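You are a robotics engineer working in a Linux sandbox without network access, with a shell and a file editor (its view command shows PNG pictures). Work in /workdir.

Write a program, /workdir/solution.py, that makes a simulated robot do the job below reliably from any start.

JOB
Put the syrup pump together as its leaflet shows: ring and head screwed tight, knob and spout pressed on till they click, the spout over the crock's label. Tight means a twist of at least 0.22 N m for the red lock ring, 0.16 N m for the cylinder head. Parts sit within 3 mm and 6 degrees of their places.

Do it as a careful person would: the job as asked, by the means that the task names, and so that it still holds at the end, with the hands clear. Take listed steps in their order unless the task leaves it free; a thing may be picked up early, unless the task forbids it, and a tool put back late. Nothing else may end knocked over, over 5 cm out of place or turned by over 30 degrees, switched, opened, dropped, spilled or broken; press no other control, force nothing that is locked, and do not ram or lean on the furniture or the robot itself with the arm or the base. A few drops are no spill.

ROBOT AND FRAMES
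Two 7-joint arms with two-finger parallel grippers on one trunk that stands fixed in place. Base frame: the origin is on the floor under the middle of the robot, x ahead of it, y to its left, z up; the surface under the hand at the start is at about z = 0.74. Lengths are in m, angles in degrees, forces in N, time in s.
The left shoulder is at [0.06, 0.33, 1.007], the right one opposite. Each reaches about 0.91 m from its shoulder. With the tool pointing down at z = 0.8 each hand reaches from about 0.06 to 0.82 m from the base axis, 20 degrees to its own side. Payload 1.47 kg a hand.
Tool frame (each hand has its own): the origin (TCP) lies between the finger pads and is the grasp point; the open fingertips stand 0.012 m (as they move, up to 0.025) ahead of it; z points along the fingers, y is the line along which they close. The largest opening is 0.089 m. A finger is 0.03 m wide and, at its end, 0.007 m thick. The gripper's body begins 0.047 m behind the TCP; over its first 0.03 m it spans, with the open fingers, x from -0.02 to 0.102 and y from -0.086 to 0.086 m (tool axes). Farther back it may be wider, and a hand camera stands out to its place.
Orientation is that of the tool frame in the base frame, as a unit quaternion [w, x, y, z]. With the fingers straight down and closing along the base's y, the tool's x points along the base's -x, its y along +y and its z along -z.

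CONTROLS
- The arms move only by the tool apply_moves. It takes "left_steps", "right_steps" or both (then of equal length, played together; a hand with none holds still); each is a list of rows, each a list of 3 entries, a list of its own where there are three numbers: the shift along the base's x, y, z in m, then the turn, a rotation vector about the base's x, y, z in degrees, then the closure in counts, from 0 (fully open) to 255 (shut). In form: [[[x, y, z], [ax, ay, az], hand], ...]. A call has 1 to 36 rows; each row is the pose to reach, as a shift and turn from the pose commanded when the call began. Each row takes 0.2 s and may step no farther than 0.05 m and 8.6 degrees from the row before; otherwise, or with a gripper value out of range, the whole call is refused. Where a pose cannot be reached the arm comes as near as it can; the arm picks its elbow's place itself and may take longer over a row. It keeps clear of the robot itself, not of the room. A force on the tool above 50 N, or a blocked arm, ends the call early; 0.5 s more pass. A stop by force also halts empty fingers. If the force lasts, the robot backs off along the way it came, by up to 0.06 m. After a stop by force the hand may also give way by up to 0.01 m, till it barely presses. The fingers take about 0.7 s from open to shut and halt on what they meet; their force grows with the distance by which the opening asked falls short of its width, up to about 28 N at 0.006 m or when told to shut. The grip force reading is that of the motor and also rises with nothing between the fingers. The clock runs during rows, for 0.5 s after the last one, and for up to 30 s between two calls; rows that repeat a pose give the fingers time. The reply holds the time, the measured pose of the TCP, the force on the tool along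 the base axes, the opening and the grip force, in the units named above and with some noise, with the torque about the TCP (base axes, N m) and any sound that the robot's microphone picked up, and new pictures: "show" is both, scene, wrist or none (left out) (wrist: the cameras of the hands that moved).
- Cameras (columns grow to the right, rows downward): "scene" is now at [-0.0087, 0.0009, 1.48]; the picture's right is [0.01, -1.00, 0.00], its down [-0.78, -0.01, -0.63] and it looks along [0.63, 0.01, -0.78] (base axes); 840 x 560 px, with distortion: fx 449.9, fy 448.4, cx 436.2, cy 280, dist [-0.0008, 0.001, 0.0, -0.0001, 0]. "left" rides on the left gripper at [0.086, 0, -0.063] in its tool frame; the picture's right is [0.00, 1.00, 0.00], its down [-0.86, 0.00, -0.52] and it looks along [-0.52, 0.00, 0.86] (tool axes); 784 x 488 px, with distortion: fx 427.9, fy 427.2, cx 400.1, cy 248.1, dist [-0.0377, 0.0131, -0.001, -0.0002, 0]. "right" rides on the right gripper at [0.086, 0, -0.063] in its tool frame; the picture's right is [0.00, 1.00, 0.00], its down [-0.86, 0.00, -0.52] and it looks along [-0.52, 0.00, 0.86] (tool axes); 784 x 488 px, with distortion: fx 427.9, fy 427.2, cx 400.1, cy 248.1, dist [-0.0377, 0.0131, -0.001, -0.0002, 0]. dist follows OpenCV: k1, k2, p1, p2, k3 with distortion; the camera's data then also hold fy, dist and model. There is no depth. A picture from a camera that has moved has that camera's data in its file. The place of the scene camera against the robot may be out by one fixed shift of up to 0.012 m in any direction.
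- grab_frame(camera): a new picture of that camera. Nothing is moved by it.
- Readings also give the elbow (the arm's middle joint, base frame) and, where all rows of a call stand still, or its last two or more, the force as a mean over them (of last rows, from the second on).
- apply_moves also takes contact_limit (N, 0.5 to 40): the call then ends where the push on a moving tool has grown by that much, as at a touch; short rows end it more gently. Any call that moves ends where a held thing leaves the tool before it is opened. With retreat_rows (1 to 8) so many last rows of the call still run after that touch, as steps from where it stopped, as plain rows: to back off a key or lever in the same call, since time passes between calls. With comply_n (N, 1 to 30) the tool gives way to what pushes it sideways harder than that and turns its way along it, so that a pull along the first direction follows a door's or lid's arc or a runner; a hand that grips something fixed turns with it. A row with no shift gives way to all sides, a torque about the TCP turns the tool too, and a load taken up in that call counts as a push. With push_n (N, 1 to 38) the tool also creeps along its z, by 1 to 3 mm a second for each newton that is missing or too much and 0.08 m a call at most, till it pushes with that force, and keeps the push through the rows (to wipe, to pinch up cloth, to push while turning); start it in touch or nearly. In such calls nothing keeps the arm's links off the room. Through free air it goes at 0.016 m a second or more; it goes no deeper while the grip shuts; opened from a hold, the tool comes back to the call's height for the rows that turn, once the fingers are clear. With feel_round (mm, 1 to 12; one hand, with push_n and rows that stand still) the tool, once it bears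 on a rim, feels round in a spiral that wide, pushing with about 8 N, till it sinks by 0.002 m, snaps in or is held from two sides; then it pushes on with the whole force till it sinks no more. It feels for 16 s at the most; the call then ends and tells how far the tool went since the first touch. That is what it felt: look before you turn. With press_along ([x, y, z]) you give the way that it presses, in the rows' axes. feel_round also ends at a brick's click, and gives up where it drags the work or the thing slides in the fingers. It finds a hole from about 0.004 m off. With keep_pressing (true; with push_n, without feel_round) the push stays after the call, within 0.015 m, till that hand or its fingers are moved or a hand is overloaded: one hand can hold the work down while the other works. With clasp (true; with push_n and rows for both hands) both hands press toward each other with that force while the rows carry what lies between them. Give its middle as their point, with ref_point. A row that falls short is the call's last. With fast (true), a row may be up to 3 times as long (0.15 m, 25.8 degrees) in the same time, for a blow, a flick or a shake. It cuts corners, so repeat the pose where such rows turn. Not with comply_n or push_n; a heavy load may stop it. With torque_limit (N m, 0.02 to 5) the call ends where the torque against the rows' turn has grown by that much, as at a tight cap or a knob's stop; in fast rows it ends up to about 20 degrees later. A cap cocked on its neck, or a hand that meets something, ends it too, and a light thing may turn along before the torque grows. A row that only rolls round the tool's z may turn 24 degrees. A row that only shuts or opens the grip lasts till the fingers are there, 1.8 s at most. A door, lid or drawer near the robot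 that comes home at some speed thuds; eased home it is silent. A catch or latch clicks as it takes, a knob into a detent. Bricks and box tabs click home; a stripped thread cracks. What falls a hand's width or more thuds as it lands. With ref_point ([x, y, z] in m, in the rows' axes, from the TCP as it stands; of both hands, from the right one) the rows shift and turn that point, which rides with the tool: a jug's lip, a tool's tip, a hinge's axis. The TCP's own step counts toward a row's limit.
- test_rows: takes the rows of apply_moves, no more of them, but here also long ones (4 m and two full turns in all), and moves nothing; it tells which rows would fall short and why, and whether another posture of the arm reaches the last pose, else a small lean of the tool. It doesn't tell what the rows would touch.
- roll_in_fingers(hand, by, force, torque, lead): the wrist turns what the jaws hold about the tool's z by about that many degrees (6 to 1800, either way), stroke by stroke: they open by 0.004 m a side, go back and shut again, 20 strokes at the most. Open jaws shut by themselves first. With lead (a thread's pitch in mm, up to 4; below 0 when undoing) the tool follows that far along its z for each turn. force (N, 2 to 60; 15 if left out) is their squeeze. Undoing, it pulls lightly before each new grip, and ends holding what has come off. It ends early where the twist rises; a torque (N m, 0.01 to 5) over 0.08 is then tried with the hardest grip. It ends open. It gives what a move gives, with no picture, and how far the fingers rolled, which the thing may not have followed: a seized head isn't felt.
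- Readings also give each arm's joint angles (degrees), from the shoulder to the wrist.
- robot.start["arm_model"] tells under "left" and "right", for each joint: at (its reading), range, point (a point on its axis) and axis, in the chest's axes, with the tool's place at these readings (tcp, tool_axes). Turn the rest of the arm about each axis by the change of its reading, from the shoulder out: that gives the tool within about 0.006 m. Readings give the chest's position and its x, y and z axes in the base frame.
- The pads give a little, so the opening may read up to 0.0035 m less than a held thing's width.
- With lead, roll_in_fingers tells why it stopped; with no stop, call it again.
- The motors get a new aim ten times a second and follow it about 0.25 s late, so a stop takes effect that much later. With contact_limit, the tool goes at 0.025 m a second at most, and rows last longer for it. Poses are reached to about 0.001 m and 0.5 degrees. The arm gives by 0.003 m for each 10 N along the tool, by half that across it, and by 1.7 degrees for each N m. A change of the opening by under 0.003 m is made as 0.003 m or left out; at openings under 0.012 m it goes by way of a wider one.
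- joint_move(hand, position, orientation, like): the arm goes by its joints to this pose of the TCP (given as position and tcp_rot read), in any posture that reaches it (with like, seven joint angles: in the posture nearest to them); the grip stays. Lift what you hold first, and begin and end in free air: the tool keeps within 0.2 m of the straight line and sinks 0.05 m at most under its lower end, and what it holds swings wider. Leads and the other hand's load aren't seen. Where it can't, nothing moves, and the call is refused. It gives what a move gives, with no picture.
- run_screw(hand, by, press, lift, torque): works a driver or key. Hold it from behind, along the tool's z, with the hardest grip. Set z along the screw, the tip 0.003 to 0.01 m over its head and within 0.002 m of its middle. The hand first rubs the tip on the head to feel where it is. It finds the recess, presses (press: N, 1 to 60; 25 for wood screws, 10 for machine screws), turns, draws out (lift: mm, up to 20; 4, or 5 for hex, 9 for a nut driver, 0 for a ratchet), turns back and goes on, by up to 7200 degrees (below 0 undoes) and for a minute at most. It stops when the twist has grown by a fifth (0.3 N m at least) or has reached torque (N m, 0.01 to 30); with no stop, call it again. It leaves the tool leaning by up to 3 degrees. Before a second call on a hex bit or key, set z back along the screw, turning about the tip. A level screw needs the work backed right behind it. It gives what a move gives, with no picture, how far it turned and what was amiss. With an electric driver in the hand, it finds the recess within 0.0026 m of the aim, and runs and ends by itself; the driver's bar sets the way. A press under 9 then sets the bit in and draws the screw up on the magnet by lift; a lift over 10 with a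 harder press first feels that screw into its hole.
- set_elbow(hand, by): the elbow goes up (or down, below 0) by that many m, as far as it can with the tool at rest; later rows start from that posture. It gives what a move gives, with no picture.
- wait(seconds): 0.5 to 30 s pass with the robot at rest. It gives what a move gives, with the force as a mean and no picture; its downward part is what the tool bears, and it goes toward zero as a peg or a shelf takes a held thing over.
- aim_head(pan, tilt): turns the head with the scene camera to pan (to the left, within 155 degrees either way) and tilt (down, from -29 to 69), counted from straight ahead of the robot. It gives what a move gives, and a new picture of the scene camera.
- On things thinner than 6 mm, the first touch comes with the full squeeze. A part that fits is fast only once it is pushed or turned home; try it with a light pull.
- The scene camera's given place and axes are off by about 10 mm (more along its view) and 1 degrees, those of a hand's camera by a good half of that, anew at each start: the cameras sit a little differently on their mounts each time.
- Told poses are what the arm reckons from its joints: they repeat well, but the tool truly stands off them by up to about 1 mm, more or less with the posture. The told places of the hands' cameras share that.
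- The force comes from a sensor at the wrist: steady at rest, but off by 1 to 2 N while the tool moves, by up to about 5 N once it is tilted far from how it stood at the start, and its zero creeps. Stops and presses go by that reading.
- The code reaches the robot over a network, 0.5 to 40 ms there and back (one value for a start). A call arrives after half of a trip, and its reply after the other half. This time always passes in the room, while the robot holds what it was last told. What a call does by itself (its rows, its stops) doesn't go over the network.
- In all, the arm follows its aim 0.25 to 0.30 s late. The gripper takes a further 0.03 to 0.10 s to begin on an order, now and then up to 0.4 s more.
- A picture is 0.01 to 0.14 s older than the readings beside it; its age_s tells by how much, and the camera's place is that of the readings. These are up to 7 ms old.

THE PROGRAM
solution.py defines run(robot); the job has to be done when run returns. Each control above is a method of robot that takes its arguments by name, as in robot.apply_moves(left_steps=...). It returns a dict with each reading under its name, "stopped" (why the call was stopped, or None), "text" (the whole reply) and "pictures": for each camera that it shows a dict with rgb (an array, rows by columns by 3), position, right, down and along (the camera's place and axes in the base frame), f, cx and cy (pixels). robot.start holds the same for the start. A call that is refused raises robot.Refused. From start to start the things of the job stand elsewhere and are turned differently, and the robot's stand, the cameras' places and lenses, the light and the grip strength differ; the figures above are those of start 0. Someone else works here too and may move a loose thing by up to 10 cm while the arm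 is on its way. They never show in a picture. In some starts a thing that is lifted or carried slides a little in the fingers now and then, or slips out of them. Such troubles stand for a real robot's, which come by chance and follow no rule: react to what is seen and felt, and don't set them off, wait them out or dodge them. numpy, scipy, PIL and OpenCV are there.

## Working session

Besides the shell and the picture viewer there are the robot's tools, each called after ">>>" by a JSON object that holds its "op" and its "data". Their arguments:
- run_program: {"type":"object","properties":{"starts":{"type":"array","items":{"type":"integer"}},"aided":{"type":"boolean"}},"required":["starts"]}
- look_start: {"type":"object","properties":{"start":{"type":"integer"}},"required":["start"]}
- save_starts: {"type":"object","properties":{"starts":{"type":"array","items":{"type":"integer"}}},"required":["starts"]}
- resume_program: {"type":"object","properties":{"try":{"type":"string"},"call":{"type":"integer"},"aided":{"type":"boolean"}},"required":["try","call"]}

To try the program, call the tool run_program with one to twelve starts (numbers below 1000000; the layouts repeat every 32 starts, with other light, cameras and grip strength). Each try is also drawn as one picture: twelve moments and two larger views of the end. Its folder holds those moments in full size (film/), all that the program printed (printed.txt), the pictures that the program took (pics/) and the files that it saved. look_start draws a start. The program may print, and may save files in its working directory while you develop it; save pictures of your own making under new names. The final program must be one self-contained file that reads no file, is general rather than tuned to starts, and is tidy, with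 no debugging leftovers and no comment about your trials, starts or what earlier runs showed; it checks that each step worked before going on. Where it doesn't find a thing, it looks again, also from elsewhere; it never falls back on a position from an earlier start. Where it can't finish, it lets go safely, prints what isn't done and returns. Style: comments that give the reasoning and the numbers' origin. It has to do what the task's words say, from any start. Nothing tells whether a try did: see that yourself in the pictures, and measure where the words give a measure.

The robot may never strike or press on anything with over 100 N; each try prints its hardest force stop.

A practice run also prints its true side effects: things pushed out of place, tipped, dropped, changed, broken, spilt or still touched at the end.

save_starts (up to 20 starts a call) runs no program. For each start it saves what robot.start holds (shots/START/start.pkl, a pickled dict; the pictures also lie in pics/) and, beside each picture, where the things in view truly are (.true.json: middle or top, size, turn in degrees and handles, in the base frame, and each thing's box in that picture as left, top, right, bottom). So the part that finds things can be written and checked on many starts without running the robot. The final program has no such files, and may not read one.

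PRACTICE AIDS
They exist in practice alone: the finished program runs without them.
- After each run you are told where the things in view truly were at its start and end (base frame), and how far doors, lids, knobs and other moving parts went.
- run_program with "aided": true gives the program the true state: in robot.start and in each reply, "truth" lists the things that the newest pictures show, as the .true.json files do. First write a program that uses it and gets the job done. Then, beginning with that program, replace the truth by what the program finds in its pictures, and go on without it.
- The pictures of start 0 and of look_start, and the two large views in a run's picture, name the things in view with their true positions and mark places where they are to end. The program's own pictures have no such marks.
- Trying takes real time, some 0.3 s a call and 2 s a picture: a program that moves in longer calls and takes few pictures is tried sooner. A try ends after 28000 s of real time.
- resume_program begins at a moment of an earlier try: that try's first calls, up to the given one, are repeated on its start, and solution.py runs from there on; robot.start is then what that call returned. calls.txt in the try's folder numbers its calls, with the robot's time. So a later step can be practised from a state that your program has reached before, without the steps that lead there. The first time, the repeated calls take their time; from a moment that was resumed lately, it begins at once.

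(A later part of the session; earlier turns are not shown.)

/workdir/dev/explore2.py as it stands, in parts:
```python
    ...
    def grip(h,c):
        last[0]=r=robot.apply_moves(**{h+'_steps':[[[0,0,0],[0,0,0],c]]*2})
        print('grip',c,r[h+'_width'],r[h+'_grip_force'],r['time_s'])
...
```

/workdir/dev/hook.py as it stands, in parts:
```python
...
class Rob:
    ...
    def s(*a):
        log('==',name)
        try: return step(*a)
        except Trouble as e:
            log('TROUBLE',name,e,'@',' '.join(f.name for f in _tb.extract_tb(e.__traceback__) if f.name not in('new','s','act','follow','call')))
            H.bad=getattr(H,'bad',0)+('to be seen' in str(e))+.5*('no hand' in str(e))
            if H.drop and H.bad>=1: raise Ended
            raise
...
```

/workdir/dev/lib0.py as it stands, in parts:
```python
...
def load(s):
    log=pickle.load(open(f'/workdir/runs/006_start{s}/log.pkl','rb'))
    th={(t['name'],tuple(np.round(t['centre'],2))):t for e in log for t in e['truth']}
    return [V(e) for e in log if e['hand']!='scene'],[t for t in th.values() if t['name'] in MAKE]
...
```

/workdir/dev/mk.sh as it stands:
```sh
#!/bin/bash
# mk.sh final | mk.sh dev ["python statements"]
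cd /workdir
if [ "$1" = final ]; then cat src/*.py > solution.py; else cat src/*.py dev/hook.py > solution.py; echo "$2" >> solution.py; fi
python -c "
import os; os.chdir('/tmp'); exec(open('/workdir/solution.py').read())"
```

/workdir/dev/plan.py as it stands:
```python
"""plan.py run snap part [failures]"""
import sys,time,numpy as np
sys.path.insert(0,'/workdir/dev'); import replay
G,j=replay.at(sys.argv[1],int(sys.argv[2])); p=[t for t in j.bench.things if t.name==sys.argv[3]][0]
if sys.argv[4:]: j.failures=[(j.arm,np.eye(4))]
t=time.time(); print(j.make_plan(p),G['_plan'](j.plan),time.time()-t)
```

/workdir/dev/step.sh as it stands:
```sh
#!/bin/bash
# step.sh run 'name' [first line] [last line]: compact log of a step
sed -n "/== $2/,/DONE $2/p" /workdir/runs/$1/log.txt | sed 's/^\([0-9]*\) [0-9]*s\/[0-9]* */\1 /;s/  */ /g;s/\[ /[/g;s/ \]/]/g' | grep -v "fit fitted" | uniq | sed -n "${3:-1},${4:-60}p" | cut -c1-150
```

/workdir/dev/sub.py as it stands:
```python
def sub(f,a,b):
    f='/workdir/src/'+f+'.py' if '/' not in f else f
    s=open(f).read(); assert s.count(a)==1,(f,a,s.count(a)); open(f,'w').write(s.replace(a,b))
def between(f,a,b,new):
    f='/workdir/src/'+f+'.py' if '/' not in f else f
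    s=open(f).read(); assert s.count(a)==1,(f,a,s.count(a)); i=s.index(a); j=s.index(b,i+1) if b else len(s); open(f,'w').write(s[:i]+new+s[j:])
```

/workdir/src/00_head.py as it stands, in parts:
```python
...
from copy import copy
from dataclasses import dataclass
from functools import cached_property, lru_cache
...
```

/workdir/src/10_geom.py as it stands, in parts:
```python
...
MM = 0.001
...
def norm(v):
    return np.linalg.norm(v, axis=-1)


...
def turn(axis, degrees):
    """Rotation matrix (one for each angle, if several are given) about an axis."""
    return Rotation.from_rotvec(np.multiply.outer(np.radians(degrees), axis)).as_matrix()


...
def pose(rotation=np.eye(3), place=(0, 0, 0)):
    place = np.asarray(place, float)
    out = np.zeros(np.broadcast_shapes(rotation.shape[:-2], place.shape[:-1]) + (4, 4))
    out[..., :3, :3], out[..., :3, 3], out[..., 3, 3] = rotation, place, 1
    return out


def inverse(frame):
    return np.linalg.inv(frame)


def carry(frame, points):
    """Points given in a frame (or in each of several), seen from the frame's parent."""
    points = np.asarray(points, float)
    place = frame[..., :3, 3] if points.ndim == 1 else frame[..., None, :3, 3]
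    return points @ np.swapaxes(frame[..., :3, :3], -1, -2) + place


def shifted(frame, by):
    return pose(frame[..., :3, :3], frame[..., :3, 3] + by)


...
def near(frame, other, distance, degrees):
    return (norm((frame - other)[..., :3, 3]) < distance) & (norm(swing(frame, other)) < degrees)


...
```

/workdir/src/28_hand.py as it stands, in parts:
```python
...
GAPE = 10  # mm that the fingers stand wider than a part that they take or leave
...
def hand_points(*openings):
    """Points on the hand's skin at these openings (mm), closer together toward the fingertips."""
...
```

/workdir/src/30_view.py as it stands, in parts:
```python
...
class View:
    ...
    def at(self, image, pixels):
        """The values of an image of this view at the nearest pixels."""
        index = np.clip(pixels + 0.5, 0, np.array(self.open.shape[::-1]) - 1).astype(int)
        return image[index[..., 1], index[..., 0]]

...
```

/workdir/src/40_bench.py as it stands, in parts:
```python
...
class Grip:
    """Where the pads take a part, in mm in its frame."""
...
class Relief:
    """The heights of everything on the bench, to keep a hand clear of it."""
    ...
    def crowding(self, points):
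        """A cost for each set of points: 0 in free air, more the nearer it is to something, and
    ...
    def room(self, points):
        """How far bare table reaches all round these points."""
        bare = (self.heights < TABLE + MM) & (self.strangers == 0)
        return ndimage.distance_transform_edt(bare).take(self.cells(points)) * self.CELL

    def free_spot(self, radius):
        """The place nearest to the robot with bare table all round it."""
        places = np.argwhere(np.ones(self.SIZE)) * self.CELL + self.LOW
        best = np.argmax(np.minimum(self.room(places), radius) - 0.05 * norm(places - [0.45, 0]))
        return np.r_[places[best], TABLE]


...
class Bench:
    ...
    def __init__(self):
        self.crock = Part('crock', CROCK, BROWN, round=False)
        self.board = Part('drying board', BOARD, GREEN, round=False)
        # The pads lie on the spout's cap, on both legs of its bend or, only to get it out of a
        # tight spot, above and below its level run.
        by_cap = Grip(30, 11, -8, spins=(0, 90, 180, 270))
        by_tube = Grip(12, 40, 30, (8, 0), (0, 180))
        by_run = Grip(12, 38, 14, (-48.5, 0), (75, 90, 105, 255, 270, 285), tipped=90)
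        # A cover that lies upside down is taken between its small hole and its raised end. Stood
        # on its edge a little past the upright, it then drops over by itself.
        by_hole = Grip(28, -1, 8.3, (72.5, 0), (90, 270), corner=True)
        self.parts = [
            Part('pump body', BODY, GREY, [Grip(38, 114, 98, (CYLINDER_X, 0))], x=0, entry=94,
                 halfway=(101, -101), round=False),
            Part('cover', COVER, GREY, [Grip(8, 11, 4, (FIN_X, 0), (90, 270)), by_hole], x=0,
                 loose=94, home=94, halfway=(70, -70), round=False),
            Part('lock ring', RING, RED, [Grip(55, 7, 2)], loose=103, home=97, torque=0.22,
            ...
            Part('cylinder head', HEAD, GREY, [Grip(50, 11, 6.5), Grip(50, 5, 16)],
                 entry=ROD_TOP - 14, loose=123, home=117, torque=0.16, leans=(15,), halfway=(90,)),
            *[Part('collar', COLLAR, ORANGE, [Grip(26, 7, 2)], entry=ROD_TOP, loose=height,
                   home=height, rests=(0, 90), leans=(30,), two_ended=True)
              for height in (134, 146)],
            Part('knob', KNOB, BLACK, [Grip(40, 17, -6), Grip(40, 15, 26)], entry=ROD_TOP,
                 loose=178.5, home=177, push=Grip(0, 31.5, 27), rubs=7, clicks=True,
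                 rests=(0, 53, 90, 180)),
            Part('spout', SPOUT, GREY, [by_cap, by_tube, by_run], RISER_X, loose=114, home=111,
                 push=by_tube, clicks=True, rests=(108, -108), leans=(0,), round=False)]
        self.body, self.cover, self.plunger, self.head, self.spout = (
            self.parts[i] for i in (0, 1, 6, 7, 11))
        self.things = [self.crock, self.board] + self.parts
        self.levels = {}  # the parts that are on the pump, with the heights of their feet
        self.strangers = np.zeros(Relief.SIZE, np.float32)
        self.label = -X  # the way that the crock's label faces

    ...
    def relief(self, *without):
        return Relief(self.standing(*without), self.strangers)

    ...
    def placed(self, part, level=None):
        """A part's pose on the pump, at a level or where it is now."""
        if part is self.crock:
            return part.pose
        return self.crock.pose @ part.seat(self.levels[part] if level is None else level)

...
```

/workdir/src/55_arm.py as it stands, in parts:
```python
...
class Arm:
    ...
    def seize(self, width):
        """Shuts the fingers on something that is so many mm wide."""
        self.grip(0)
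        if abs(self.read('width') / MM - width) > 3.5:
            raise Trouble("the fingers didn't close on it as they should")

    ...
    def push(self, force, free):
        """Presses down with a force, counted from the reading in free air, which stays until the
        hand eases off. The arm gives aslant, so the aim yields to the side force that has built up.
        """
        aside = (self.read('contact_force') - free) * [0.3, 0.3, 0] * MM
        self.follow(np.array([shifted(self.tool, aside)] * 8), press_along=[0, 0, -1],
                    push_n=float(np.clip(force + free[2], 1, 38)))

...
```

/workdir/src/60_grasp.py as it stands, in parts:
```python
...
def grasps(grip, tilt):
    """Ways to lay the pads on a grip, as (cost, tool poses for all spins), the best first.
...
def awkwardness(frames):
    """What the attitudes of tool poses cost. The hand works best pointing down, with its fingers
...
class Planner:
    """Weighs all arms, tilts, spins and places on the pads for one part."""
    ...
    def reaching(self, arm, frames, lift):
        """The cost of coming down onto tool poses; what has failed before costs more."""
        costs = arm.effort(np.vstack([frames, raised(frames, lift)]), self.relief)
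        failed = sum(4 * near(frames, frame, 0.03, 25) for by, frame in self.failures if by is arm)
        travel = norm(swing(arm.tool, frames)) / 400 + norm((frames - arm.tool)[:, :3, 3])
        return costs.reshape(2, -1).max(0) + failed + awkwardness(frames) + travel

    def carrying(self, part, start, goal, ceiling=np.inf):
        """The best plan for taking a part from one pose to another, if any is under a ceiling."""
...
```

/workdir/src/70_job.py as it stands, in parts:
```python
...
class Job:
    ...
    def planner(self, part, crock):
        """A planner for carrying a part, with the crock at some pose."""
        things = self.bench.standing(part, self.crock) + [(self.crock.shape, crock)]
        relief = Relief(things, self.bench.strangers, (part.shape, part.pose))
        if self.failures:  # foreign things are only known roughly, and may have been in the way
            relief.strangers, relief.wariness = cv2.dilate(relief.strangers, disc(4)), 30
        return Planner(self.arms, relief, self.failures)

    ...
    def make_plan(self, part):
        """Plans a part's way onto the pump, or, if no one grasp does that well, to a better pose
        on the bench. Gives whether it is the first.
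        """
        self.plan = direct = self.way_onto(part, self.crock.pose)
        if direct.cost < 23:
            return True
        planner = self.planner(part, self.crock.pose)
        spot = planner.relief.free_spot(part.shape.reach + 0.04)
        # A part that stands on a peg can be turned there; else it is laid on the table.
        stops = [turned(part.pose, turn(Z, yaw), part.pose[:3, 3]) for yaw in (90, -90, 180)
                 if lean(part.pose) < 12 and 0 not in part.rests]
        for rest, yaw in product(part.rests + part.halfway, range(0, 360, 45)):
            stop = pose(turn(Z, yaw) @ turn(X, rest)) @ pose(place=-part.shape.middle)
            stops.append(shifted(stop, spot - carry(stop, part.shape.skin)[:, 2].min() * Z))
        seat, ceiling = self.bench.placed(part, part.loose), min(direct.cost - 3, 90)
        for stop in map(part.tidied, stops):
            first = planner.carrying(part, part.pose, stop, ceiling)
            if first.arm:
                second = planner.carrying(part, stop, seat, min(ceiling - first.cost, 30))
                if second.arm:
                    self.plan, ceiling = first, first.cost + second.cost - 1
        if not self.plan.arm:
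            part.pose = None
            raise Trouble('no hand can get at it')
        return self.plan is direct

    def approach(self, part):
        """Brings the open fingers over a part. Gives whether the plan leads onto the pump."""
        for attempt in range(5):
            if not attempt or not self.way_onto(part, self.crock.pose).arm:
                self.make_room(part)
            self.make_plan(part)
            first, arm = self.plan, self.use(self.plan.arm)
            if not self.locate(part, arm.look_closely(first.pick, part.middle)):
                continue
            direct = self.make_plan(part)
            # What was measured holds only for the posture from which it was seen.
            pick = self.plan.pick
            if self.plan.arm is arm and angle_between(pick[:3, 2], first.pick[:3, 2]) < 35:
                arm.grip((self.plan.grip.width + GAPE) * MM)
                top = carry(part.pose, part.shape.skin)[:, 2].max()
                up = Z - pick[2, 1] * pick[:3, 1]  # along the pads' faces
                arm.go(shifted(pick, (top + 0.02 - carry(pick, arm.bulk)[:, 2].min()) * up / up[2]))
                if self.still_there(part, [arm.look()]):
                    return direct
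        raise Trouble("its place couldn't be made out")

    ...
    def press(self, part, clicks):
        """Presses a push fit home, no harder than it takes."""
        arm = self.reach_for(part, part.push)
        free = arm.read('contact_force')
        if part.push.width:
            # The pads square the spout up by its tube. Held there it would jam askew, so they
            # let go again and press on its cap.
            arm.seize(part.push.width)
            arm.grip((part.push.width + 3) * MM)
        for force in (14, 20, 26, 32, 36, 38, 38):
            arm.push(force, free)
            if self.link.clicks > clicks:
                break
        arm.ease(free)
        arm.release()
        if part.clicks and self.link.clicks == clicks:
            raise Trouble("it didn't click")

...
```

```bash
cd /workdir && export OMP_NUM_THREADS=1 OPENBLAS_NUM_THREADS=1; cat > /tmp/t.py <<'E'
import sys,time,io,numpy as np
sys.path.insert(0,'/workdir/dev'); import replay
G,j=replay.at('036_start113',968); globals().update({k:v for k,v in G.items() if k[:2]!='__'}); p=j.bench.spout
print(p.pose, carry(p.pose,np.array([[0,0,11],[0,0,40],[20,0,48.5],[38,0,48.5],[50,0,48.5],[70,0,40]])*MM))
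j.failures=[(j.arm,np.eye(4))]
pl=j.planner(p,j.crock.pose); itself=Relief([(p.shape,p.pose)])
for g in [p.grips[2],Grip(12,38,14,(-48.5,0),tuple(range(0,360,15)),tipped=90),Grip(12,46,14,(-48.5,0),tuple(range(0,360,15)),tipped=90)]:
  out=[]
  for tilt in Planner.TILTS:
    for cost,fam in grasps(g,tilt):
        picks=p.pose@fam; hand,gap=(hand_points(12+x,22) for x in (0,10))
        a=awkwardness(picks); c=pl.relief.crowding(carry(picks,hand)); s=itself.crowding(carry(picks,gap)); r=np.minimum(*[pl.reaching(arm,picks,60) for arm in j.arms])
        for i in range(len(a)):
            if np.isfinite(a[i]): out.append((round(cost+r[i]+c[i]+np.isinf(s[i])*100,1),tilt,g.spins[i],round(cost,1),round(a[i],1),round(r[i],1),round(c[i],1)))
  for o in sorted(out)[:6]: print(*o)
  print()
E
python /tmp/t.py; python - <<'E'
import sys,numpy as np
sys.path.insert(0,'/workdir/dev'); import replay
G=replay.load('036_start119'); n=0
for k,kw,r in G['H'].old[1:]:
    if isinstance(r,str): continue
    n+=1
    if 726<=n<=732: print(n,k,r['left_position'],r['left_contact_force'],r['left_torque'],r['left_width'],r['left_grip_force'],kw['left_steps'][-1])
E
sed -n '648,654p' runs/036_start119/calls.txt | cut -c1-140; grep -c REFUSED runs/036_start119/log.txt; grep "^650 " runs/036_start119/log.txt | head -1
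```

```text
[[ 0.435  0.255  0.863  0.452]
 [ 0.874 -0.351 -0.337 -0.235]
 [ 0.217  0.901 -0.376  0.762]
 [ 0.     0.     0.     1.   ]] [[ 0.461 -0.239  0.758]
 [ 0.486 -0.248  0.747]
 [ 0.503 -0.234  0.748]
 [ 0.51  -0.218  0.752]
 [ 0.516 -0.208  0.755]
 [ 0.517 -0.187  0.762]]
9.7 90 75 2.0 0.6 0.9 6.8
10.0 90 75 2.4 0.6 0.9 6.6
10.1 90 75 2.4 0.6 0.9 6.8
10.6 75 75 3.2 0.5 0.7 6.6
10.7 75 75 3.3 0.5 0.7 6.6
12.5 105 75 2.4 1.1 1.6 8.5

9.7 90 75 2.0 0.6 0.9 6.8
10.0 90 75 2.4 0.6 0.9 6.6
10.1 90 75 2.4 0.6 0.9 6.8
10.6 75 75 3.2 0.5 0.7 6.6
10.7 75 75 3.3 0.5 0.7 6.6
12.5 105 75 2.4 1.1 1.6 8.5

9.7 90 75 2.0 0.6 0.9 6.8
10.1 90 75 2.4 0.6 0.9 6.8
11.1 90 75 3.3 0.6 0.9 6.9
106.9 90 75 3.3 0.6 0.9 2.7
107.7 90 75 4.1 0.6 0.9 2.7
109.8 90 75 2.4 0.6 0.9 6.5

726 apply_moves [0.5483, 0.1266, 0.9143] [-0.7, 0.4, -0.1] [-0.09, -0.1, 0.02] 0.0224 0.1 [[-0.0002598510097393536, -0.0006736628964265079, -0.04558187912901612], [-0.22788166450021669, -0.023694569648148315, 0.05214267819262564], 191]
727 apply_moves [0.5479, 0.1276, 0.914] [-1.3, 2.4, 0.2] [0.0, -0.04, -0.01] 0.0116 28.1 [[0.0, 0.0, 0.0], [0.0, 0.0, 0.0], 255]
728 apply_moves [0.5486, 0.1269, 0.9146] [-0.3, 0.6, 0.0] [-0.14, -0.04, 0.02] 0.0156 0.0 [[0.0, 0.0, 0.0], [0.0, 0.0, 0.0], 211]
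729 apply_moves [0.5496, 0.1264, 0.9092] [-4.1, 2.6, 13.9] [0.06, 0.2, 0.0] 0.016 1.0 [[0.00012000000000000899, 6.0000000000004494e-05, 0.0], [0.0, 0.0, 0.0], 211]
730 apply_moves [0.5496, 0.1278, 0.9087] [-4.1, 4.2, 20.1] [0.1, 0.26, -0.02] 0.0137 2.6 [[-0.0010200000000000209, 0.0006599999999999939, 0.0], [0.0, 0.0, 0.0], 211]
731 apply_moves [0.549, 0.1271, 0.909] [-1.3, -0.4, 2.2] [-0.12, 0.0, 0.03] 0.0164 0.0 [[-0.0010200000000000209, 0.0011400000000000021, 0.0], [0.0, 0.0, 0.0], 211]
732 apply_moves [0.549, 0.1275, 0.9095] [-0.3, 0.5, -0.1] [-0.11, -0.05, 0.02] 0.0164 0.1 [[0.0, 0.0, 0.0016100000000000003], [0.0, 0.0, 0.0], 211]
648 1012.3 s apply_moves
649 1013.4 s wait
650 1013.4 s grab_frame
651 1040.5 s joint_move
652 1045.1 s joint_move
653 1047.9 s apply_moves
654 1048.9 s wait
1
650 1013s/82     fit fitted m0.43 [0. 0. 0.] [ 0.5 -0.  -0.1]
```

```bash
cd /workdir && export OMP_NUM_THREADS=1 OPENBLAS_NUM_THREADS=1; python dev/plan.py 036_start113 968 spout 1 | cut -c10-; dev/step.sh 036_start113 'spout' 1 900 | grep -E "^(828|862) "
```

```text
  plan w30 36.5 right pad[-5.  0. 22.] pick hd-21 ln26 place hd90 ln90
  plan w30 15.8 right pad[-5. -0. 18.] pick hd-28 ln15 place hd-0 ln12
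  plan w30 15.0 right pad[ 5. -0. 22.] pick hd-28 ln15 place hd45 ln12
  plan w30 16.8 left pad[ 5. -0. 22.] pick hd-28 ln15 place hd-135 ln12
36.5 right pad[-5.  0. 22.] pick hd-21 ln26 place hd90 ln90 9.698767185211182
828 measure spout m0.58 [0.489 -0.216 0.758] hd63.7 ln111.5 err[-0.6 -0.1 -0.2] true hd-143 ln112
828 plan w30 40.5 right pad[-5. 0. 22.] pick hd-21 ln25 place hd90 ln90
828 plan w30 16.1 right pad[0. -0. 22.] pick hd-28 ln15 place hd-0 ln12
828 plan w30 19.5 left pad[-12. -0. 18.] pick hd-0 ln3 place hd-90 ln105
828 plan w30 15.1 right pad[5. -0. 22.] pick hd-28 ln15 place hd45 ln12
828 plan w30 20.6 left pad[5. -0. 22.] pick hd-28 ln15 place hd-135 ln12
862 measure spout m0.58 [0.489 -0.216 0.757] hd63.2 ln111.8 err[-1. 0.3 -1.1] true hd-143 ln112
862 plan w30 40.7 right pad[-5. 0. 22.] pick hd-22 ln26 place hd90 ln90
862 plan w30 20.0 right pad[0. -0. 22.] pick hd-29 ln15 place hd-0 ln12
862 plan w30 19.0 right pad[5. -0. 22.] pick hd-29 ln15 place hd45 ln12
862 plan w30 20.4 left pad[5. -0. 22.] pick hd-29 ln15 place hd-135 ln12
```

```bash
cd /workdir && export OMP_NUM_THREADS=1 OPENBLAS_NUM_THREADS=1; cat > /tmp/t.py <<'E'
import sys,time,io,numpy as np
sys.path.insert(0,'/workdir/dev'); import replay
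G,j=replay.at('036_start113',968); globals().update({k:v for k,v in G.items() if k[:2]!='__'}); p=j.bench.spout
j.failures=[(j.arm,np.eye(4))]
pl=j.planner(p,j.crock.pose); itself=Relief([(p.shape,p.pose)]); g=p.grips[2]
spot=pl.relief.free_spot(p.shape.reach+.04); print(spot)
hand,gap=(hand_points(12+x,22) for x in (0,10))
stop = pose(turn(Z, 90) @ turn(X, 108)) @ pose(place=-p.shape.middle); stop=shifted(stop, spot - carry(stop, p.shape.skin)[:, 2].min() * Z)
print(carry(stop,np.array([[0,0,11],[0,0,40],[20,0,48.5],[38,0,48.5]])*MM))
for cost,fam in grasps(g,90):
    pk,pc=carry(p.pose@fam[0],hand),carry(stop@fam[0],hand)
    print(round(cost,1),(carry(inverse(fam[0]),g.contact)*1e3).round(),pk[:,2].min().round(4),pc[:,2].min().round(4),pl.relief.crowding(pk),pl.relief.crowding(pc),itself.crowding(carry(p.pose@fam[0],gap)))
E
python /tmp/t.py | grep -v "inf inf"
```

```text
[0.68  0.108 0.74 ]
[[0.665 0.076 0.757]
 [0.692 0.076 0.748]
 [0.7   0.096 0.746]
 [0.7   0.114 0.746]]
2.0 [ 0.  0. 22.] 0.7435 0.7417 6.777046633277277 0.0 5.0
2.4 [-5.  0. 22.] 0.7446 0.7417 6.645225491321245 0.0 5.0
2.4 [ 5. -0. 22.] 0.7424 0.7417 6.777046633277277 0.0 5.0
3.3 [-9.  0. 22.] 0.7455 0.7417 6.645225491321245 0.0 inf
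4.1 [-11.   0.  22.] 0.746 0.7417 6.645225491321245 0.0 inf
```

```bash
cd /workdir && export OMP_NUM_THREADS=1 OPENBLAS_NUM_THREADS=1; cat > /tmp/e.py <<'E'
import sys; sys.path.insert(0,'/workdir/dev')
from sub import *
sub('40_bench','''        """The place nearest to the robot with bare table all round it."""
        places = np.argwhere(np.ones(self.SIZE)) * self.CELL + self.LOW
        best = np.argmax(np.minimum(self.room(places), radius) - 0.05 * norm(places - [0.45, 0]))
''','''        """A place in easy reach with bare table all round it: rather aside than far ahead."""
        places = np.argwhere(np.ones(self.SIZE)) * self.CELL + self.LOW
        remote = norm((places - [0.45, 0]) * [0.1, 0.05])
        best = np.argmax(np.minimum(self.room(places), radius) - remote)
''')
sub('70_job','''                arm.grip((self.plan.grip.width + GAPE) * MM)
                top =''','''                # In every other try the fingers gape less, in case the part lies in a tight spot.
                arm.grip((self.plan.grip.width + (4 if len(self.failures) % 2 else GAPE)) * MM)
                top =''')
sub('70_job','''            # let go again and press on its cap.
            arm.seize(part.push.width)
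            arm.grip((part.push.width + 3) * MM)
''','''            # let go again and press on its cap, just near enough to the tube to keep it from
            # turning. So small a gap can only be reached from a wider one.
            arm.seize(part.push.width)
            for gap in (6, 1):
                arm.grip((part.push.width + gap) * MM)
''')
sub('40_bench','''                 push=by_tube, clicks=True, rests=(108, -108), leans=(0,), round=False)]''','''                 push=replace(by_tube, at=(11, 0)), clicks=True, rests=(108, -108), leans=(0,),
                 round=False)]''')
sub('00_head','import dataclass','import dataclass, replace')
E
python /tmp/e.py; cat src/00_head.py; python dev/plan.py 036_start113 968 spout 1 | cut -c10-; grep REFUSED runs/036_start113/log.txt; sed -n '751,753p' runs/036_start113/calls.txt;  grep "^752 " runs/036_start113/log.txt | head -1; dev/mk.sh dev "H.resume=('036_start113',752)"
```

```text
"""Puts the syrup pump together, in the order of its leaflet."""
from copy import copy
from dataclasses import dataclass, replace
from functools import cached_property, lru_cache
from itertools import product

import cv2
import numpy as np
from numpy.lib.stride_tricks import sliding_window_view
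from scipy import ndimage
from scipy.spatial import ConvexHull
from scipy.spatial.transform import Rotation

  plan w30 36.5 right pad[-5.  0. 22.] pick hd-21 ln26 place hd90 ln90
  plan w12 14.2 right pad[ 0.  0. 22.] pick hd64 ln15 place hd-0 ln3
  plan w30 15.8 right pad[ 5. -0. 22.] pick hd-28 ln15 place hd-45 ln12
  plan w30 21.3 right pad[ 0. -0. 18.] pick hd-25 ln15 place hd45 ln3
  plan w30 15.9 right pad[-5. -0. 18.] pick hd-28 ln15 place hd90 ln12
  plan w30 14.0 left pad[ 0. -0. 18.] pick hd90 ln33 place hd90 ln75
  plan w30 17.4 left pad[ 5. -0. 22.] pick hd-28 ln15 place hd135 ln12
  plan w30 23.9 right pad[ 0.  0. 22.] pick hd-21 ln26 place hd180 ln18
  plan w30 17.0 left pad[ 5. -0. 22.] pick hd-28 ln15 place hd-135 ln12
 15.9 right pad[-5. -0. 18.] pick hd-28 ln15 place hd90 ln12 14.404355525970459
751 1210.7 s wait
752 1210.7 s grab_frame
753 1223.3 s joint_move
752 1211s/167     fit fitted m0.40 [ 0.   0.  -0.1] [ 0.5 -0.4 -0.2]
```

>>> {"op": "resume_program", "data": {"try": "036_start113", "call": 752, "aided": true}}

```text
start 113: the program ran to its end; ended at 1874 s after 226 calls; force stops 0; side effects: none; picture: runs/037_start113/film.png
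truly, at the start (base frame, m): syrup crock middle [0.497, 0.113, 0.79], turned -88.0 degrees; pump body middle [0.605, 0.244, 0.804], turned -96.0 degrees; crock cover middle [0.612, 0.413, 0.748], turned -77.0 degrees; large valve ball middle [0.376, 0.14, 0.749], turned 1.0 degrees; small valve ball middle [0.416, -0.006, 0.746], turned -76.0 degrees; pump spring middle [0.636, 0.121, 0.775], turned -61.0 degrees; plunger middle [0.671, -0.16, 0.795], turned -74.0 degrees; portion collar middle [0.695, 0.076, 0.746], turned 93.0 degrees; portion collar middle [0.621, -0.109, 0.754], turned -2.0 degrees; red lock ring middle [0.423, 0.241, 0.746], turned 67.0 degrees; cylinder head middle [0.455, 0.346, 0.748], turned 170.0 degrees; pump knob middle [0.404, -0.083, 0.753], turned -138.0 degrees; pump spout middle [0.49, -0.216, 0.758], turned -53.0 degrees; crumb pan middle [0.45, -0.35, 0.749], turned -90.0 degrees; black roller middle [0.625, -0.255, 0.765], turned -90.0 degrees; drying board middle [0.602, -0.098, 0.754], turned -84.0 degrees
truly, at the end (base frame, m): syrup crock middle [0.498, 0.113, 0.79], turned -89.0 degrees; pump body middle [0.498, 0.113, 0.81], turned -90.0 degrees; crock cover middle [0.497, 0.114, 0.848], turned -90.0 degrees; small valve ball middle [0.448, 0.114, 0.859], turned 99.0 degrees; portion collar middle [0.538, 0.113, 0.898], turned -139.0 degrees; portion collar middle [0.538, 0.113, 0.886], turned -104.0 degrees; red lock ring middle [0.538, 0.113, 0.849], turned -69.0 degrees; cylinder head middle [0.538, 0.113, 0.872], turned -168.0 degrees; pump knob middle [0.538, 0.113, 0.937], turned -78.0 degrees; pump spout middle [0.49, -0.216, 0.758], turned -53.0 degrees; brass thumb nut middle [0.43, -0.492, 0.748], turned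 -90.0 degrees; brass thumb nut middle [0.43, -0.554, 0.748], turned -90.0 degrees; green nozzle cap middle [0.43, -0.616, 0.75], turned -90.0 degrees; batter nozzle middle [0.43, -0.685, 0.769], turned -90.0 degrees; crumb pan middle [0.451, -0.35, 0.749], turned -91.0 degrees; nozzle holder middle [0.43, -0.685, 0.753], turned -90.0 degrees
spout: the fingers came down on something
spout: the fingers came down on something
spout: the fingers came down on something
spout: the fingers came down on something
spout: the fingers came down on something
spout: the fingers came down on something
spout: the fingers came down on something
Not done: spout
```

```bash
cd /workdir && export OMP_NUM_THREADS=1 OPENBLAS_NUM_THREADS=1; dev/step.sh 037_start113 'spout' 1 600 | grep -E -B2 "touches take" | grep -v "fit\|^--"; ls runs/037_start113/pics | head -30 | tr '\n' ' '; cat dev/pics.py
```

```text
760 plan w30 9.4 left pad[5. -0. 22.] pick hd-28 ln14 place hd-135 ln12
766 touches take True [-1.2 -2.9 13.9] [0.3 -0.1 1.6]
794 plan w30 17.6 left pad[0. -0. 22.] pick hd-28 ln15 place hd-135 ln12
800 touches take True [-0.6 -0.1 3.8] [-0.1 0. 1.7]
826 plan w30 15.0 left pad[0. -0. 22.] pick hd-28 ln16 place hd-135 ln12
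832 touches take True [0.4 -1. 4.3] [-1.5 1.4 0.3]
858 plan w30 20.3 left pad[0. -0. 22.] pick hd-28 ln14 place hd-135 ln12
864 touches take True [-0.3 -0.2 2.4] [-0.6 1.6 0.6]
892 plan w30 24.9 left pad[5. -0. 22.] pick hd-28 ln15 place hd-135 ln12
898 touches take True [-1. -1.5 8.7] [-0.1 0. 2.2]
934 plan w30 24.9 left pad[5. -0. 22.] pick hd-28 ln14 place hd-135 ln12
940 touches take True [-1.6 -2.8 13.6] [0.2 -0.6 0.1]
968 plan w30 24.5 left pad[5. -0. 18.] pick hd-28 ln14 place hd-135 ln12
974 touches take True [0.1 -0.5 4.5] [0.1 -0.4 1.7]
1001_right.json 1001_right.png 1012_left.json 1012_left.png 1017_left.json 1017_left.png 1022_left.json 1022_left.png 1029_right.json 1029_right.png 1032_right.json 1032_right.png 1036_right.json 1036_right.png 809_left.json 809_left.png 814_right.json 814_right.png 817_right.json 817_right.png 822_right.json 822_right.png 832_left.json 832_left.png 837_left.json 837_left.png 842_left.json 842_left.png 850_right.json 850_right.png """pics.py run first last [scale] [cols]: the hand pictures between two log call numbers -> dev/a.png"""
import sys,glob,cv2,numpy as np,pickle
sys.path.insert(0,'/workdir/dev'); import replay
G=replay.load(sys.argv[1]); a,b=int(sys.argv[2]),int(sys.argv[3]); sc=float(sys.argv[4]) if len(sys.argv)>4 else .6; cols=int(sys.argv[5]) if len(sys.argv)>5 else 3
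n=int(open('/workdir/runs/%s/log.txt'%sys.argv[1]).readline().split()[0]); ims=[]
for k,kw,r in G['H'].old[1:]:
    if isinstance(r,str): continue
    n+=1
    if k=='grab_frame' and a<=n<=b:
        im=cv2.resize(cv2.imread(r['pictures'][kw['camera']]['file']),None,fx=sc,fy=sc,interpolation=cv2.INTER_AREA); cv2.putText(im,str(n),(4,16),0,.5,(0,255,255)); ims.append(im)
cols=min(cols,len(ims)); ims+=[ims[0]*0]*(-len(ims)%cols)
cv2.imwrite('/workdir/dev/a.png',np.vstack([np.hstack(ims[i:i+cols]) for i in range(0,len(ims),cols)]))
```

```bash
cd /workdir && python -c "
import cv2,numpy as np
d='runs/037_start113/pics/'
cv2.imwrite('dev/a.png',np.hstack([cv2.imread(d+f) for f in ('837_left.png','842_left.png')]))"; ls runs/037_start113/pics | sort -n | grep png | head -8 | tr '\n' ' '
```

```text
809_left.png 814_right.png 817_right.png 822_right.png 832_left.png 837_left.png 842_left.png 850_right.png 
```

View /workdir/dev/a.png

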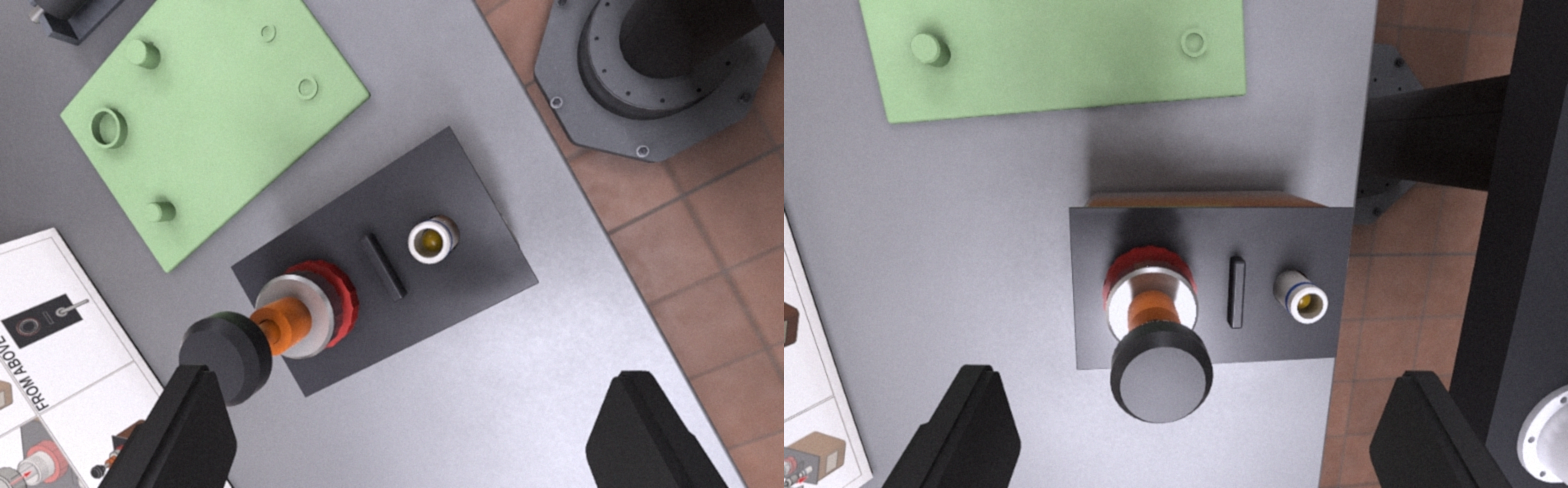

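```bash
cd /workdir && python -c "
import cv2,numpy as np
d='runs/037_start113/pics/'
cv2.imwrite('dev/a.png',np.hstack([cv2.imread(d+f)[:,100:700] for f in ('817_right.png','822_right.png')]))"; dev/step.sh 037_start113 'spout' 1 900 | grep -E "^(794|858) "
```

```text
794 measure spout m0.57 [0.489 -0.216 0.758] hd63.6 ln111.5 err[-0.5 -0.2 -0.1] true hd-143 ln112
794 plan w30 40.5 right pad[-9. -0. 22.] pick hd-25 ln14 place hd-90 ln105
794 plan w12 14.0 right pad[0. 0. 22.] pick hd64 ln14 place hd-0 ln3
794 plan w30 16.5 right pad[0. -0. 22.] pick hd-28 ln15 place hd-45 ln12
794 plan w30 22.2 right pad[-5. -0. 18.] pick hd-25 ln14 place hd45 ln3
794 plan w30 13.9 left pad[0. -0. 18.] pick hd45 ln33 place hd90 ln75
794 plan w30 16.0 right pad[0. -0. 22.] pick hd-28 ln15 place hd90 ln12
794 plan w30 14.0 left pad[0. -0. 18.] pick hd90 ln33 place hd90 ln75
794 plan w30 18.0 left pad[0. -0. 22.] pick hd-28 ln15 place hd135 ln12
794 plan w30 28.1 right pad[0. 0. 22.] pick hd-21 ln25 place hd180 ln18
794 plan w30 17.6 left pad[0. -0. 22.] pick hd-28 ln15 place hd-135 ln12
858 measure spout m0.46 [0.489 -0.216 0.757] hd63.6 ln111.2 err[-1. -0.2 -1.2] true hd-143 ln112
858 plan w30 40.0 right pad[0. -0. 22.] pick hd-18 ln38 place hd90 ln75
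858 plan w12 15.0 right pad[0. 0. 22.] pick hd64 ln14 place hd-0 ln3
858 plan w30 19.1 left pad[0. -0. 22.] pick hd-28 ln14 place hd-45 ln12
858 plan w30 26.9 right pad[-5. -0. 18.] pick hd-25 ln14 place hd45 ln3
858 plan w30 20.6 left pad[0. -0. 22.] pick hd-28 ln14 place hd90 ln12
858 plan w30 14.1 left pad[0. -0. 18.] pick hd90 ln33 place hd90 ln75
858 plan w30 20.8 left pad[0. -0. 22.] pick hd-28 ln14 place hd135 ln12
858 plan w30 28.3 right pad[0. 0. 22.] pick hd-22 ln25 place hd180 ln18
858 plan w30 20.3 left pad[0. -0. 22.] pick hd-28 ln14 place hd-135 ln12
```

View /workdir/dev/a.png

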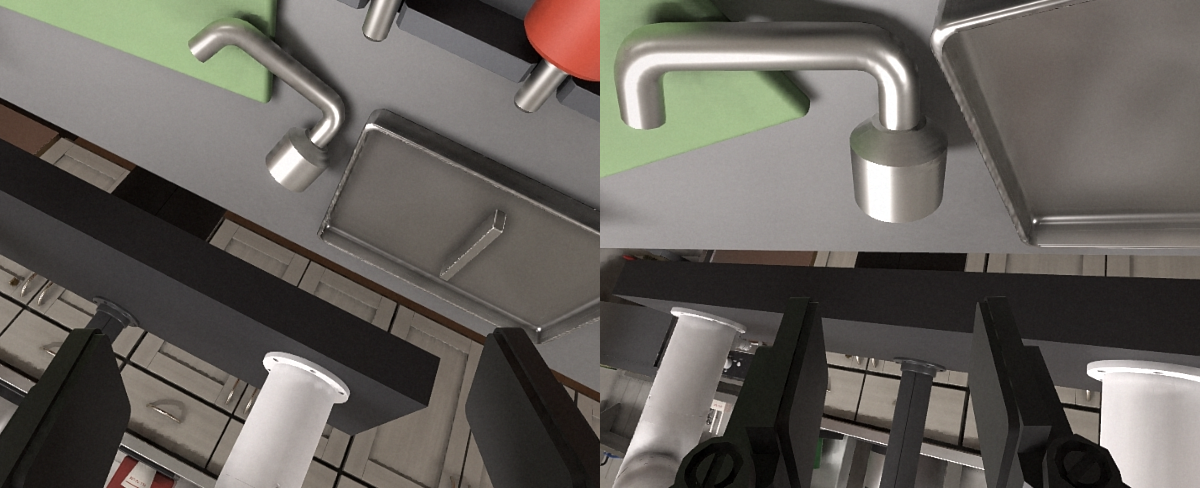

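```bash
cd /workdir && export OMP_NUM_THREADS=1 OPENBLAS_NUM_THREADS=1; cat > /tmp/e.py <<'E'
import sys; sys.path.insert(0,'/workdir/dev')
from sub import *
sub('40_bench','''        by_run = Grip(12, 38, 14, (-48.5, 0), (75, 90, 105, 255, 270, 285), tipped=90)
''','''        by_run = [Grip(12, 38 * way, 38 * way - 24, (-48.5 * way, 0), (75, 90, 105, 255, 270, 285),
                       tipped=90 * way) for way in (1, -1)]
''')
sub('40_bench','[by_cap, by_tube, by_run]','[by_cap, by_tube, *by_run]')
sub('60_grasp','''        """The cost of coming down onto tool poses; what has failed before costs more."""
''','''        """The cost of coming down onto tool poses. What has failed before costs more, above all
        with the same arm.
        """
''')
sub('60_grasp','''        failed = sum(4 * near(frames, frame, 0.03, 25) for by, frame in self.failures if by is arm)
''','''        failed = sum((6 if by is arm else 4) * near(frames, frame, 0.03, 25)
                     for by, frame in self.failures)
''')
between('70_job','''        seat, ceiling = self.bench.placed(part, part.loose), min(''','''        if not self.plan.arm:
            part.pose = None''','''        seat, ceiling = self.bench.placed(part, part.loose), min(direct.cost - 3, 90)
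        for stop in map(part.tidied, stops):
            first = planner.carrying(part, part.pose, stop, ceiling)
            if first.arm:
                second = planner.carrying(part, stop, seat, min(ceiling - first.cost, 30))
                rest = second.cost if second.arm else np.inf
                if self.failures and norm((stop - part.pose)[:2, 3]) > 0.15:
                    rest = min(rest, 18)  # then it is a gain just to get it into the open
                if first.cost + rest < ceiling:
                    self.plan, ceiling = first, first.cost + rest - 1
''')
sub('70_job','''                rest = second.cost if second.arm else np.inf
                if self.failures and norm((stop - part.pose)[:2, 3]) > 0.15:
                    rest = min(rest, 18)  # then it is a gain just to get it into the open
                if first.cost + rest < ceiling:
                    self.plan, ceiling = first, first.cost + rest - 1
''','''                onward = second.cost if second.arm else np.inf
                if self.failures and norm((stop - part.pose)[:2, 3]) > 0.15:
                    onward = min(onward, 18)  # then it is a gain just to get it into the open
                if first.cost + onward < ceiling:
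                    self.plan, ceiling = first, first.cost + onward - 1
''')
E
python /tmp/e.py;  awk 'length>100' src/*.py; python dev/plan.py 036_start113 968 spout 1 | cut -c10-;  python dev/plan.py 036_start113 968 spout | tail -1; dev/mk.sh dev "H.resume=('036_start113',752)"
```

```text
  plan w30 36.5 right pad[-5.  0. 22.] pick hd-21 ln26 place hd90 ln90
  plan w12 14.2 right pad[ 0.  0. 22.] pick hd64 ln15 place hd-0 ln3
  plan w30 15.8 right pad[ 5. -0. 22.] pick hd-28 ln15 place hd-45 ln12
  plan w30 21.3 right pad[ 0. -0. 18.] pick hd-25 ln15 place hd45 ln3
  plan w30 15.9 right pad[-5. -0. 18.] pick hd-28 ln15 place hd90 ln12
  plan w30 14.0 left pad[ 0. -0. 18.] pick hd90 ln33 place hd90 ln75
  plan w30 17.4 left pad[ 5. -0. 22.] pick hd-28 ln15 place hd135 ln12
   plan w12 17.9 right pad[ 5.  0. 22.] pick hd-116 ln15 place hd90 ln3
   plan w30 17.0 left pad[ 5. -0. 22.] pick hd-28 ln15 place hd-135 ln12
 15.9 right pad[-5. -0. 18.] pick hd-28 ln15 place hd90 ln12 21.437033653259277
False w30 6.7 right pad[-5. -0. 18.] pick hd-28 ln15 place hd90 ln12 20.440890073776245
```

>>> {"op": "resume_program", "data": {"try": "036_start113", "call": 752, "aided": true}}

```text
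start 113: the program ran to its end; ended at 1654 s after 166 calls; force stops 0; side effects: none; picture: runs/038_start113/film.png
truly, at the start (base frame, m): syrup crock middle [0.497, 0.113, 0.79], turned -88.0 degrees; pump body middle [0.605, 0.244, 0.804], turned -96.0 degrees; crock cover middle [0.612, 0.413, 0.748], turned -77.0 degrees; large valve ball middle [0.376, 0.14, 0.749], turned 1.0 degrees; small valve ball middle [0.416, -0.006, 0.746], turned -76.0 degrees; pump spring middle [0.636, 0.121, 0.775], turned -61.0 degrees; plunger middle [0.671, -0.16, 0.795], turned -74.0 degrees; portion collar middle [0.695, 0.076, 0.746], turned 93.0 degrees; portion collar middle [0.621, -0.109, 0.754], turned -2.0 degrees; red lock ring middle [0.423, 0.241, 0.746], turned 67.0 degrees; cylinder head middle [0.455, 0.346, 0.748], turned 170.0 degrees; pump knob middle [0.404, -0.083, 0.753], turned -138.0 degrees; pump spout middle [0.49, -0.216, 0.758], turned -53.0 degrees; crumb pan middle [0.45, -0.35, 0.749], turned -90.0 degrees; black roller middle [0.625, -0.255, 0.765], turned -90.0 degrees; drying board middle [0.602, -0.098, 0.754], turned -84.0 degrees
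truly, at the end (base frame, m): syrup crock middle [0.498, 0.113, 0.79], turned -89.0 degrees; pump body middle [0.498, 0.113, 0.81], turned -90.0 degrees; crock cover middle [0.497, 0.114, 0.848], turned -90.0 degrees; small valve ball middle [0.448, 0.114, 0.859], turned 99.0 degrees; portion collar middle [0.538, 0.113, 0.898], turned -139.0 degrees; portion collar middle [0.538, 0.113, 0.886], turned -104.0 degrees; red lock ring middle [0.538, 0.113, 0.849], turned -69.0 degrees; cylinder head middle [0.538, 0.113, 0.872], turned -168.0 degrees; pump knob middle [0.538, 0.113, 0.937], turned -78.0 degrees; pump spout middle [0.413, 0.113, 0.884], turned -90.0 degrees; brass thumb nut middle [0.43, -0.492, 0.748], turned -90.0 degrees; brass thumb nut middle [0.43, -0.554, 0.748], turned -90.0 degrees; green nozzle cap middle [0.43, -0.616, 0.75], turned -90.0 degrees; batter nozzle middle [0.43, -0.685, 0.769], turned -90.0 degrees; crumb pan middle [0.451, -0.35, 0.749], turned -90.0 degrees; nozzle holder middle [0.43, -0.685, 0.753], turned -90.0 degrees
spout: the fingers came down on something
spout: the fingers came down on something
spout: the arm didn't get there
The pump is together.
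```

```bash
cd /workdir && export OMP_NUM_THREADS=1 OPENBLAS_NUM_THREADS=1; dev/step.sh 038_start113 'spout' 1 900 | awk '/ plan /{p=$0; next} {if(p!=""){print p; p=""} print}' | grep -v "crock m\|evidence" | sed -n '10,70p'
```

```text
784 == spout
784 plan w30 40.9 right pad[-9. -0. 22.] pick hd-25 ln13 place hd-90 ln105
784 bearing w22 6.1 left pad[-0. 0. 13.] pick hd-0 ln15 place hd-0 ln15
784 plan w30 14.2 left pad[0. -0. 18.] pick hd-135 ln33 place hd90 ln75
792 measure spout m0.43 [0.489 -0.216 0.757] hd63.7 ln111.4 err[-1.2 -0.1 -1.4] true hd-143 ln112
792 plan w30 16.3 left pad[0. -0. 22.] pick hd-28 ln14 place hd-135 ln12
802 measure spout m0.56 [0.489 -0.216 0.758] hd63.7 ln111.5 err[-0.6 -0.1 -0.1] true hd-143 ln112
802 plan w30 16.6 left pad[5. -0. 22.] pick hd-28 ln15 place hd-135 ln12
806 fit still_there m0.60 [0.3 0.1 -0.1] [-0.4 0. -0.9]
808 touches take True [-0.6 -1.7 8.1] [0. 0.2 1.4]
808 TROUBLE spout the fingers came down on something @ assemble take
826 == spout
826 plan w30 43.3 right pad[-5. 0. 22.] pick hd-21 ln25 place hd90 ln90
826 bearing w22 6.1 left pad[-0. 0. 13.] pick hd-0 ln15 place hd-0 ln15
826 plan w12 17.5 right pad[0. 0. 22.] pick hd-116 ln14 place hd135 ln3
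836 measure spout m0.57 [0.489 -0.216 0.758] hd63.6 ln111.9 err[-1.1 0.1 -0.2] true hd-143 ln112
836 plan w12 17.1 right pad[0. 0. 22.] pick hd-116 ln14 place hd135 ln3
840 fit still_there m0.58 [0.2 0.2 -0.1] [0.3 0.1 -1.]
841 touches take False [0.6 0.6 -0.1] [0. -0.1 0.3]
843 taken w 0.0115 28.0
848 touches set_down True [0.2 0.6 3.8] [0.2 -0.2 0.5]
851 plan w30 12.8 right pad[-5. -0. 18.] pick hd-0 ln63 place hd-90 ln45
851 bearing w22 6.0 right pad[0. 0. 13.] pick hd180 ln7 place hd180 ln7
851 plan w30 12.8 right pad[-5. -0. 18.] pick hd-0 ln63 place hd-90 ln45
855 SHORT right hand out of reach, approached as far as the arm can row 7 (row 7: the arm would meet the other arm; short by 0.012 m and 0.0 degrees)
855 TROUBLE spout the arm didn't get there @ assemble take approach look_closely go
856 SHORT right hand out of reach, approached as far as the arm can row 1 (row 1: the arm would meet the other arm; short by 0.009 m and 0.0 degrees)
873 == spout
873 plan w30 16.2 right pad[0. -0. 18.] pick hd180 ln33 place hd90 ln75
873 bearing w22 6.1 left pad[-0. 0. 13.] pick hd-0 ln15 place hd-0 ln15
873 plan w30 16.2 right pad[0. -0. 18.] pick hd180 ln33 place hd90 ln75
882 measure spout m0.47 [0.461 0.262 0.752] hd-91.8 ln108.0 err[0.5 0.3 0.2] true hd90 ln108
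882 plan w30 15.1 right pad[0. -0. 18.] pick hd178 ln33 place hd90 ln75
886 fit still_there m0.59 [-0.1 0.4 0.5] [0.5 0. 0.1]
887 touches take False [0.1 -0. 0.] [0.2 -0.5 0.7]
889 taken w 0.0295 28.4
897 fit check_hold m0.49 [0. 0.1 -0.] [-0.2 -0. -0.1]
897 fit check_hold m0.65 [-0.2 0.4 -0.] [-0.6 -0. 0.4]
897 hold [0.425 0.077 0.96] hd129.3 ln57.8 err[-0.9 -0.6 -1.] true hd163 ln58
899 touches aim False [-0.6 0.2 -0.4] [0.3 -0.3 0.1]
901 fit check_hold m0.61 [-0. -0. 0.] [0. -0. 0.]
901 fit check_hold m0.62 [-0.1 0.1 -0.] [0.1 0. -0.1]
901 hold [0.415 0.114 0.911] hd179.7 ln0.2 err[0.3 0.2 -1.7] true hd-180 ln0
901 fit still_there m0.46 [0.6 -0.3 0.3] [-0.2 0.3 0.5]
901 fit opening_for m0.57 [0. 0. -0.] [0.1 -0. 0.2]
905 touches feel_into False [0. 0. 0.4] [0.1 -0.3 0.1]
906 touches put_on False [-0.5 0.4 -0.1] [0.1 -0.3 0.]
916 fit sight m0.66 [1.5 -5.2 0.] [-1.6 -0.6 -0.6]
916 DONE spout [0.416 0.114 0.884] hd179.5 ln0.0 err[2.7 1.1 0.1] true hd-180 ln5
```

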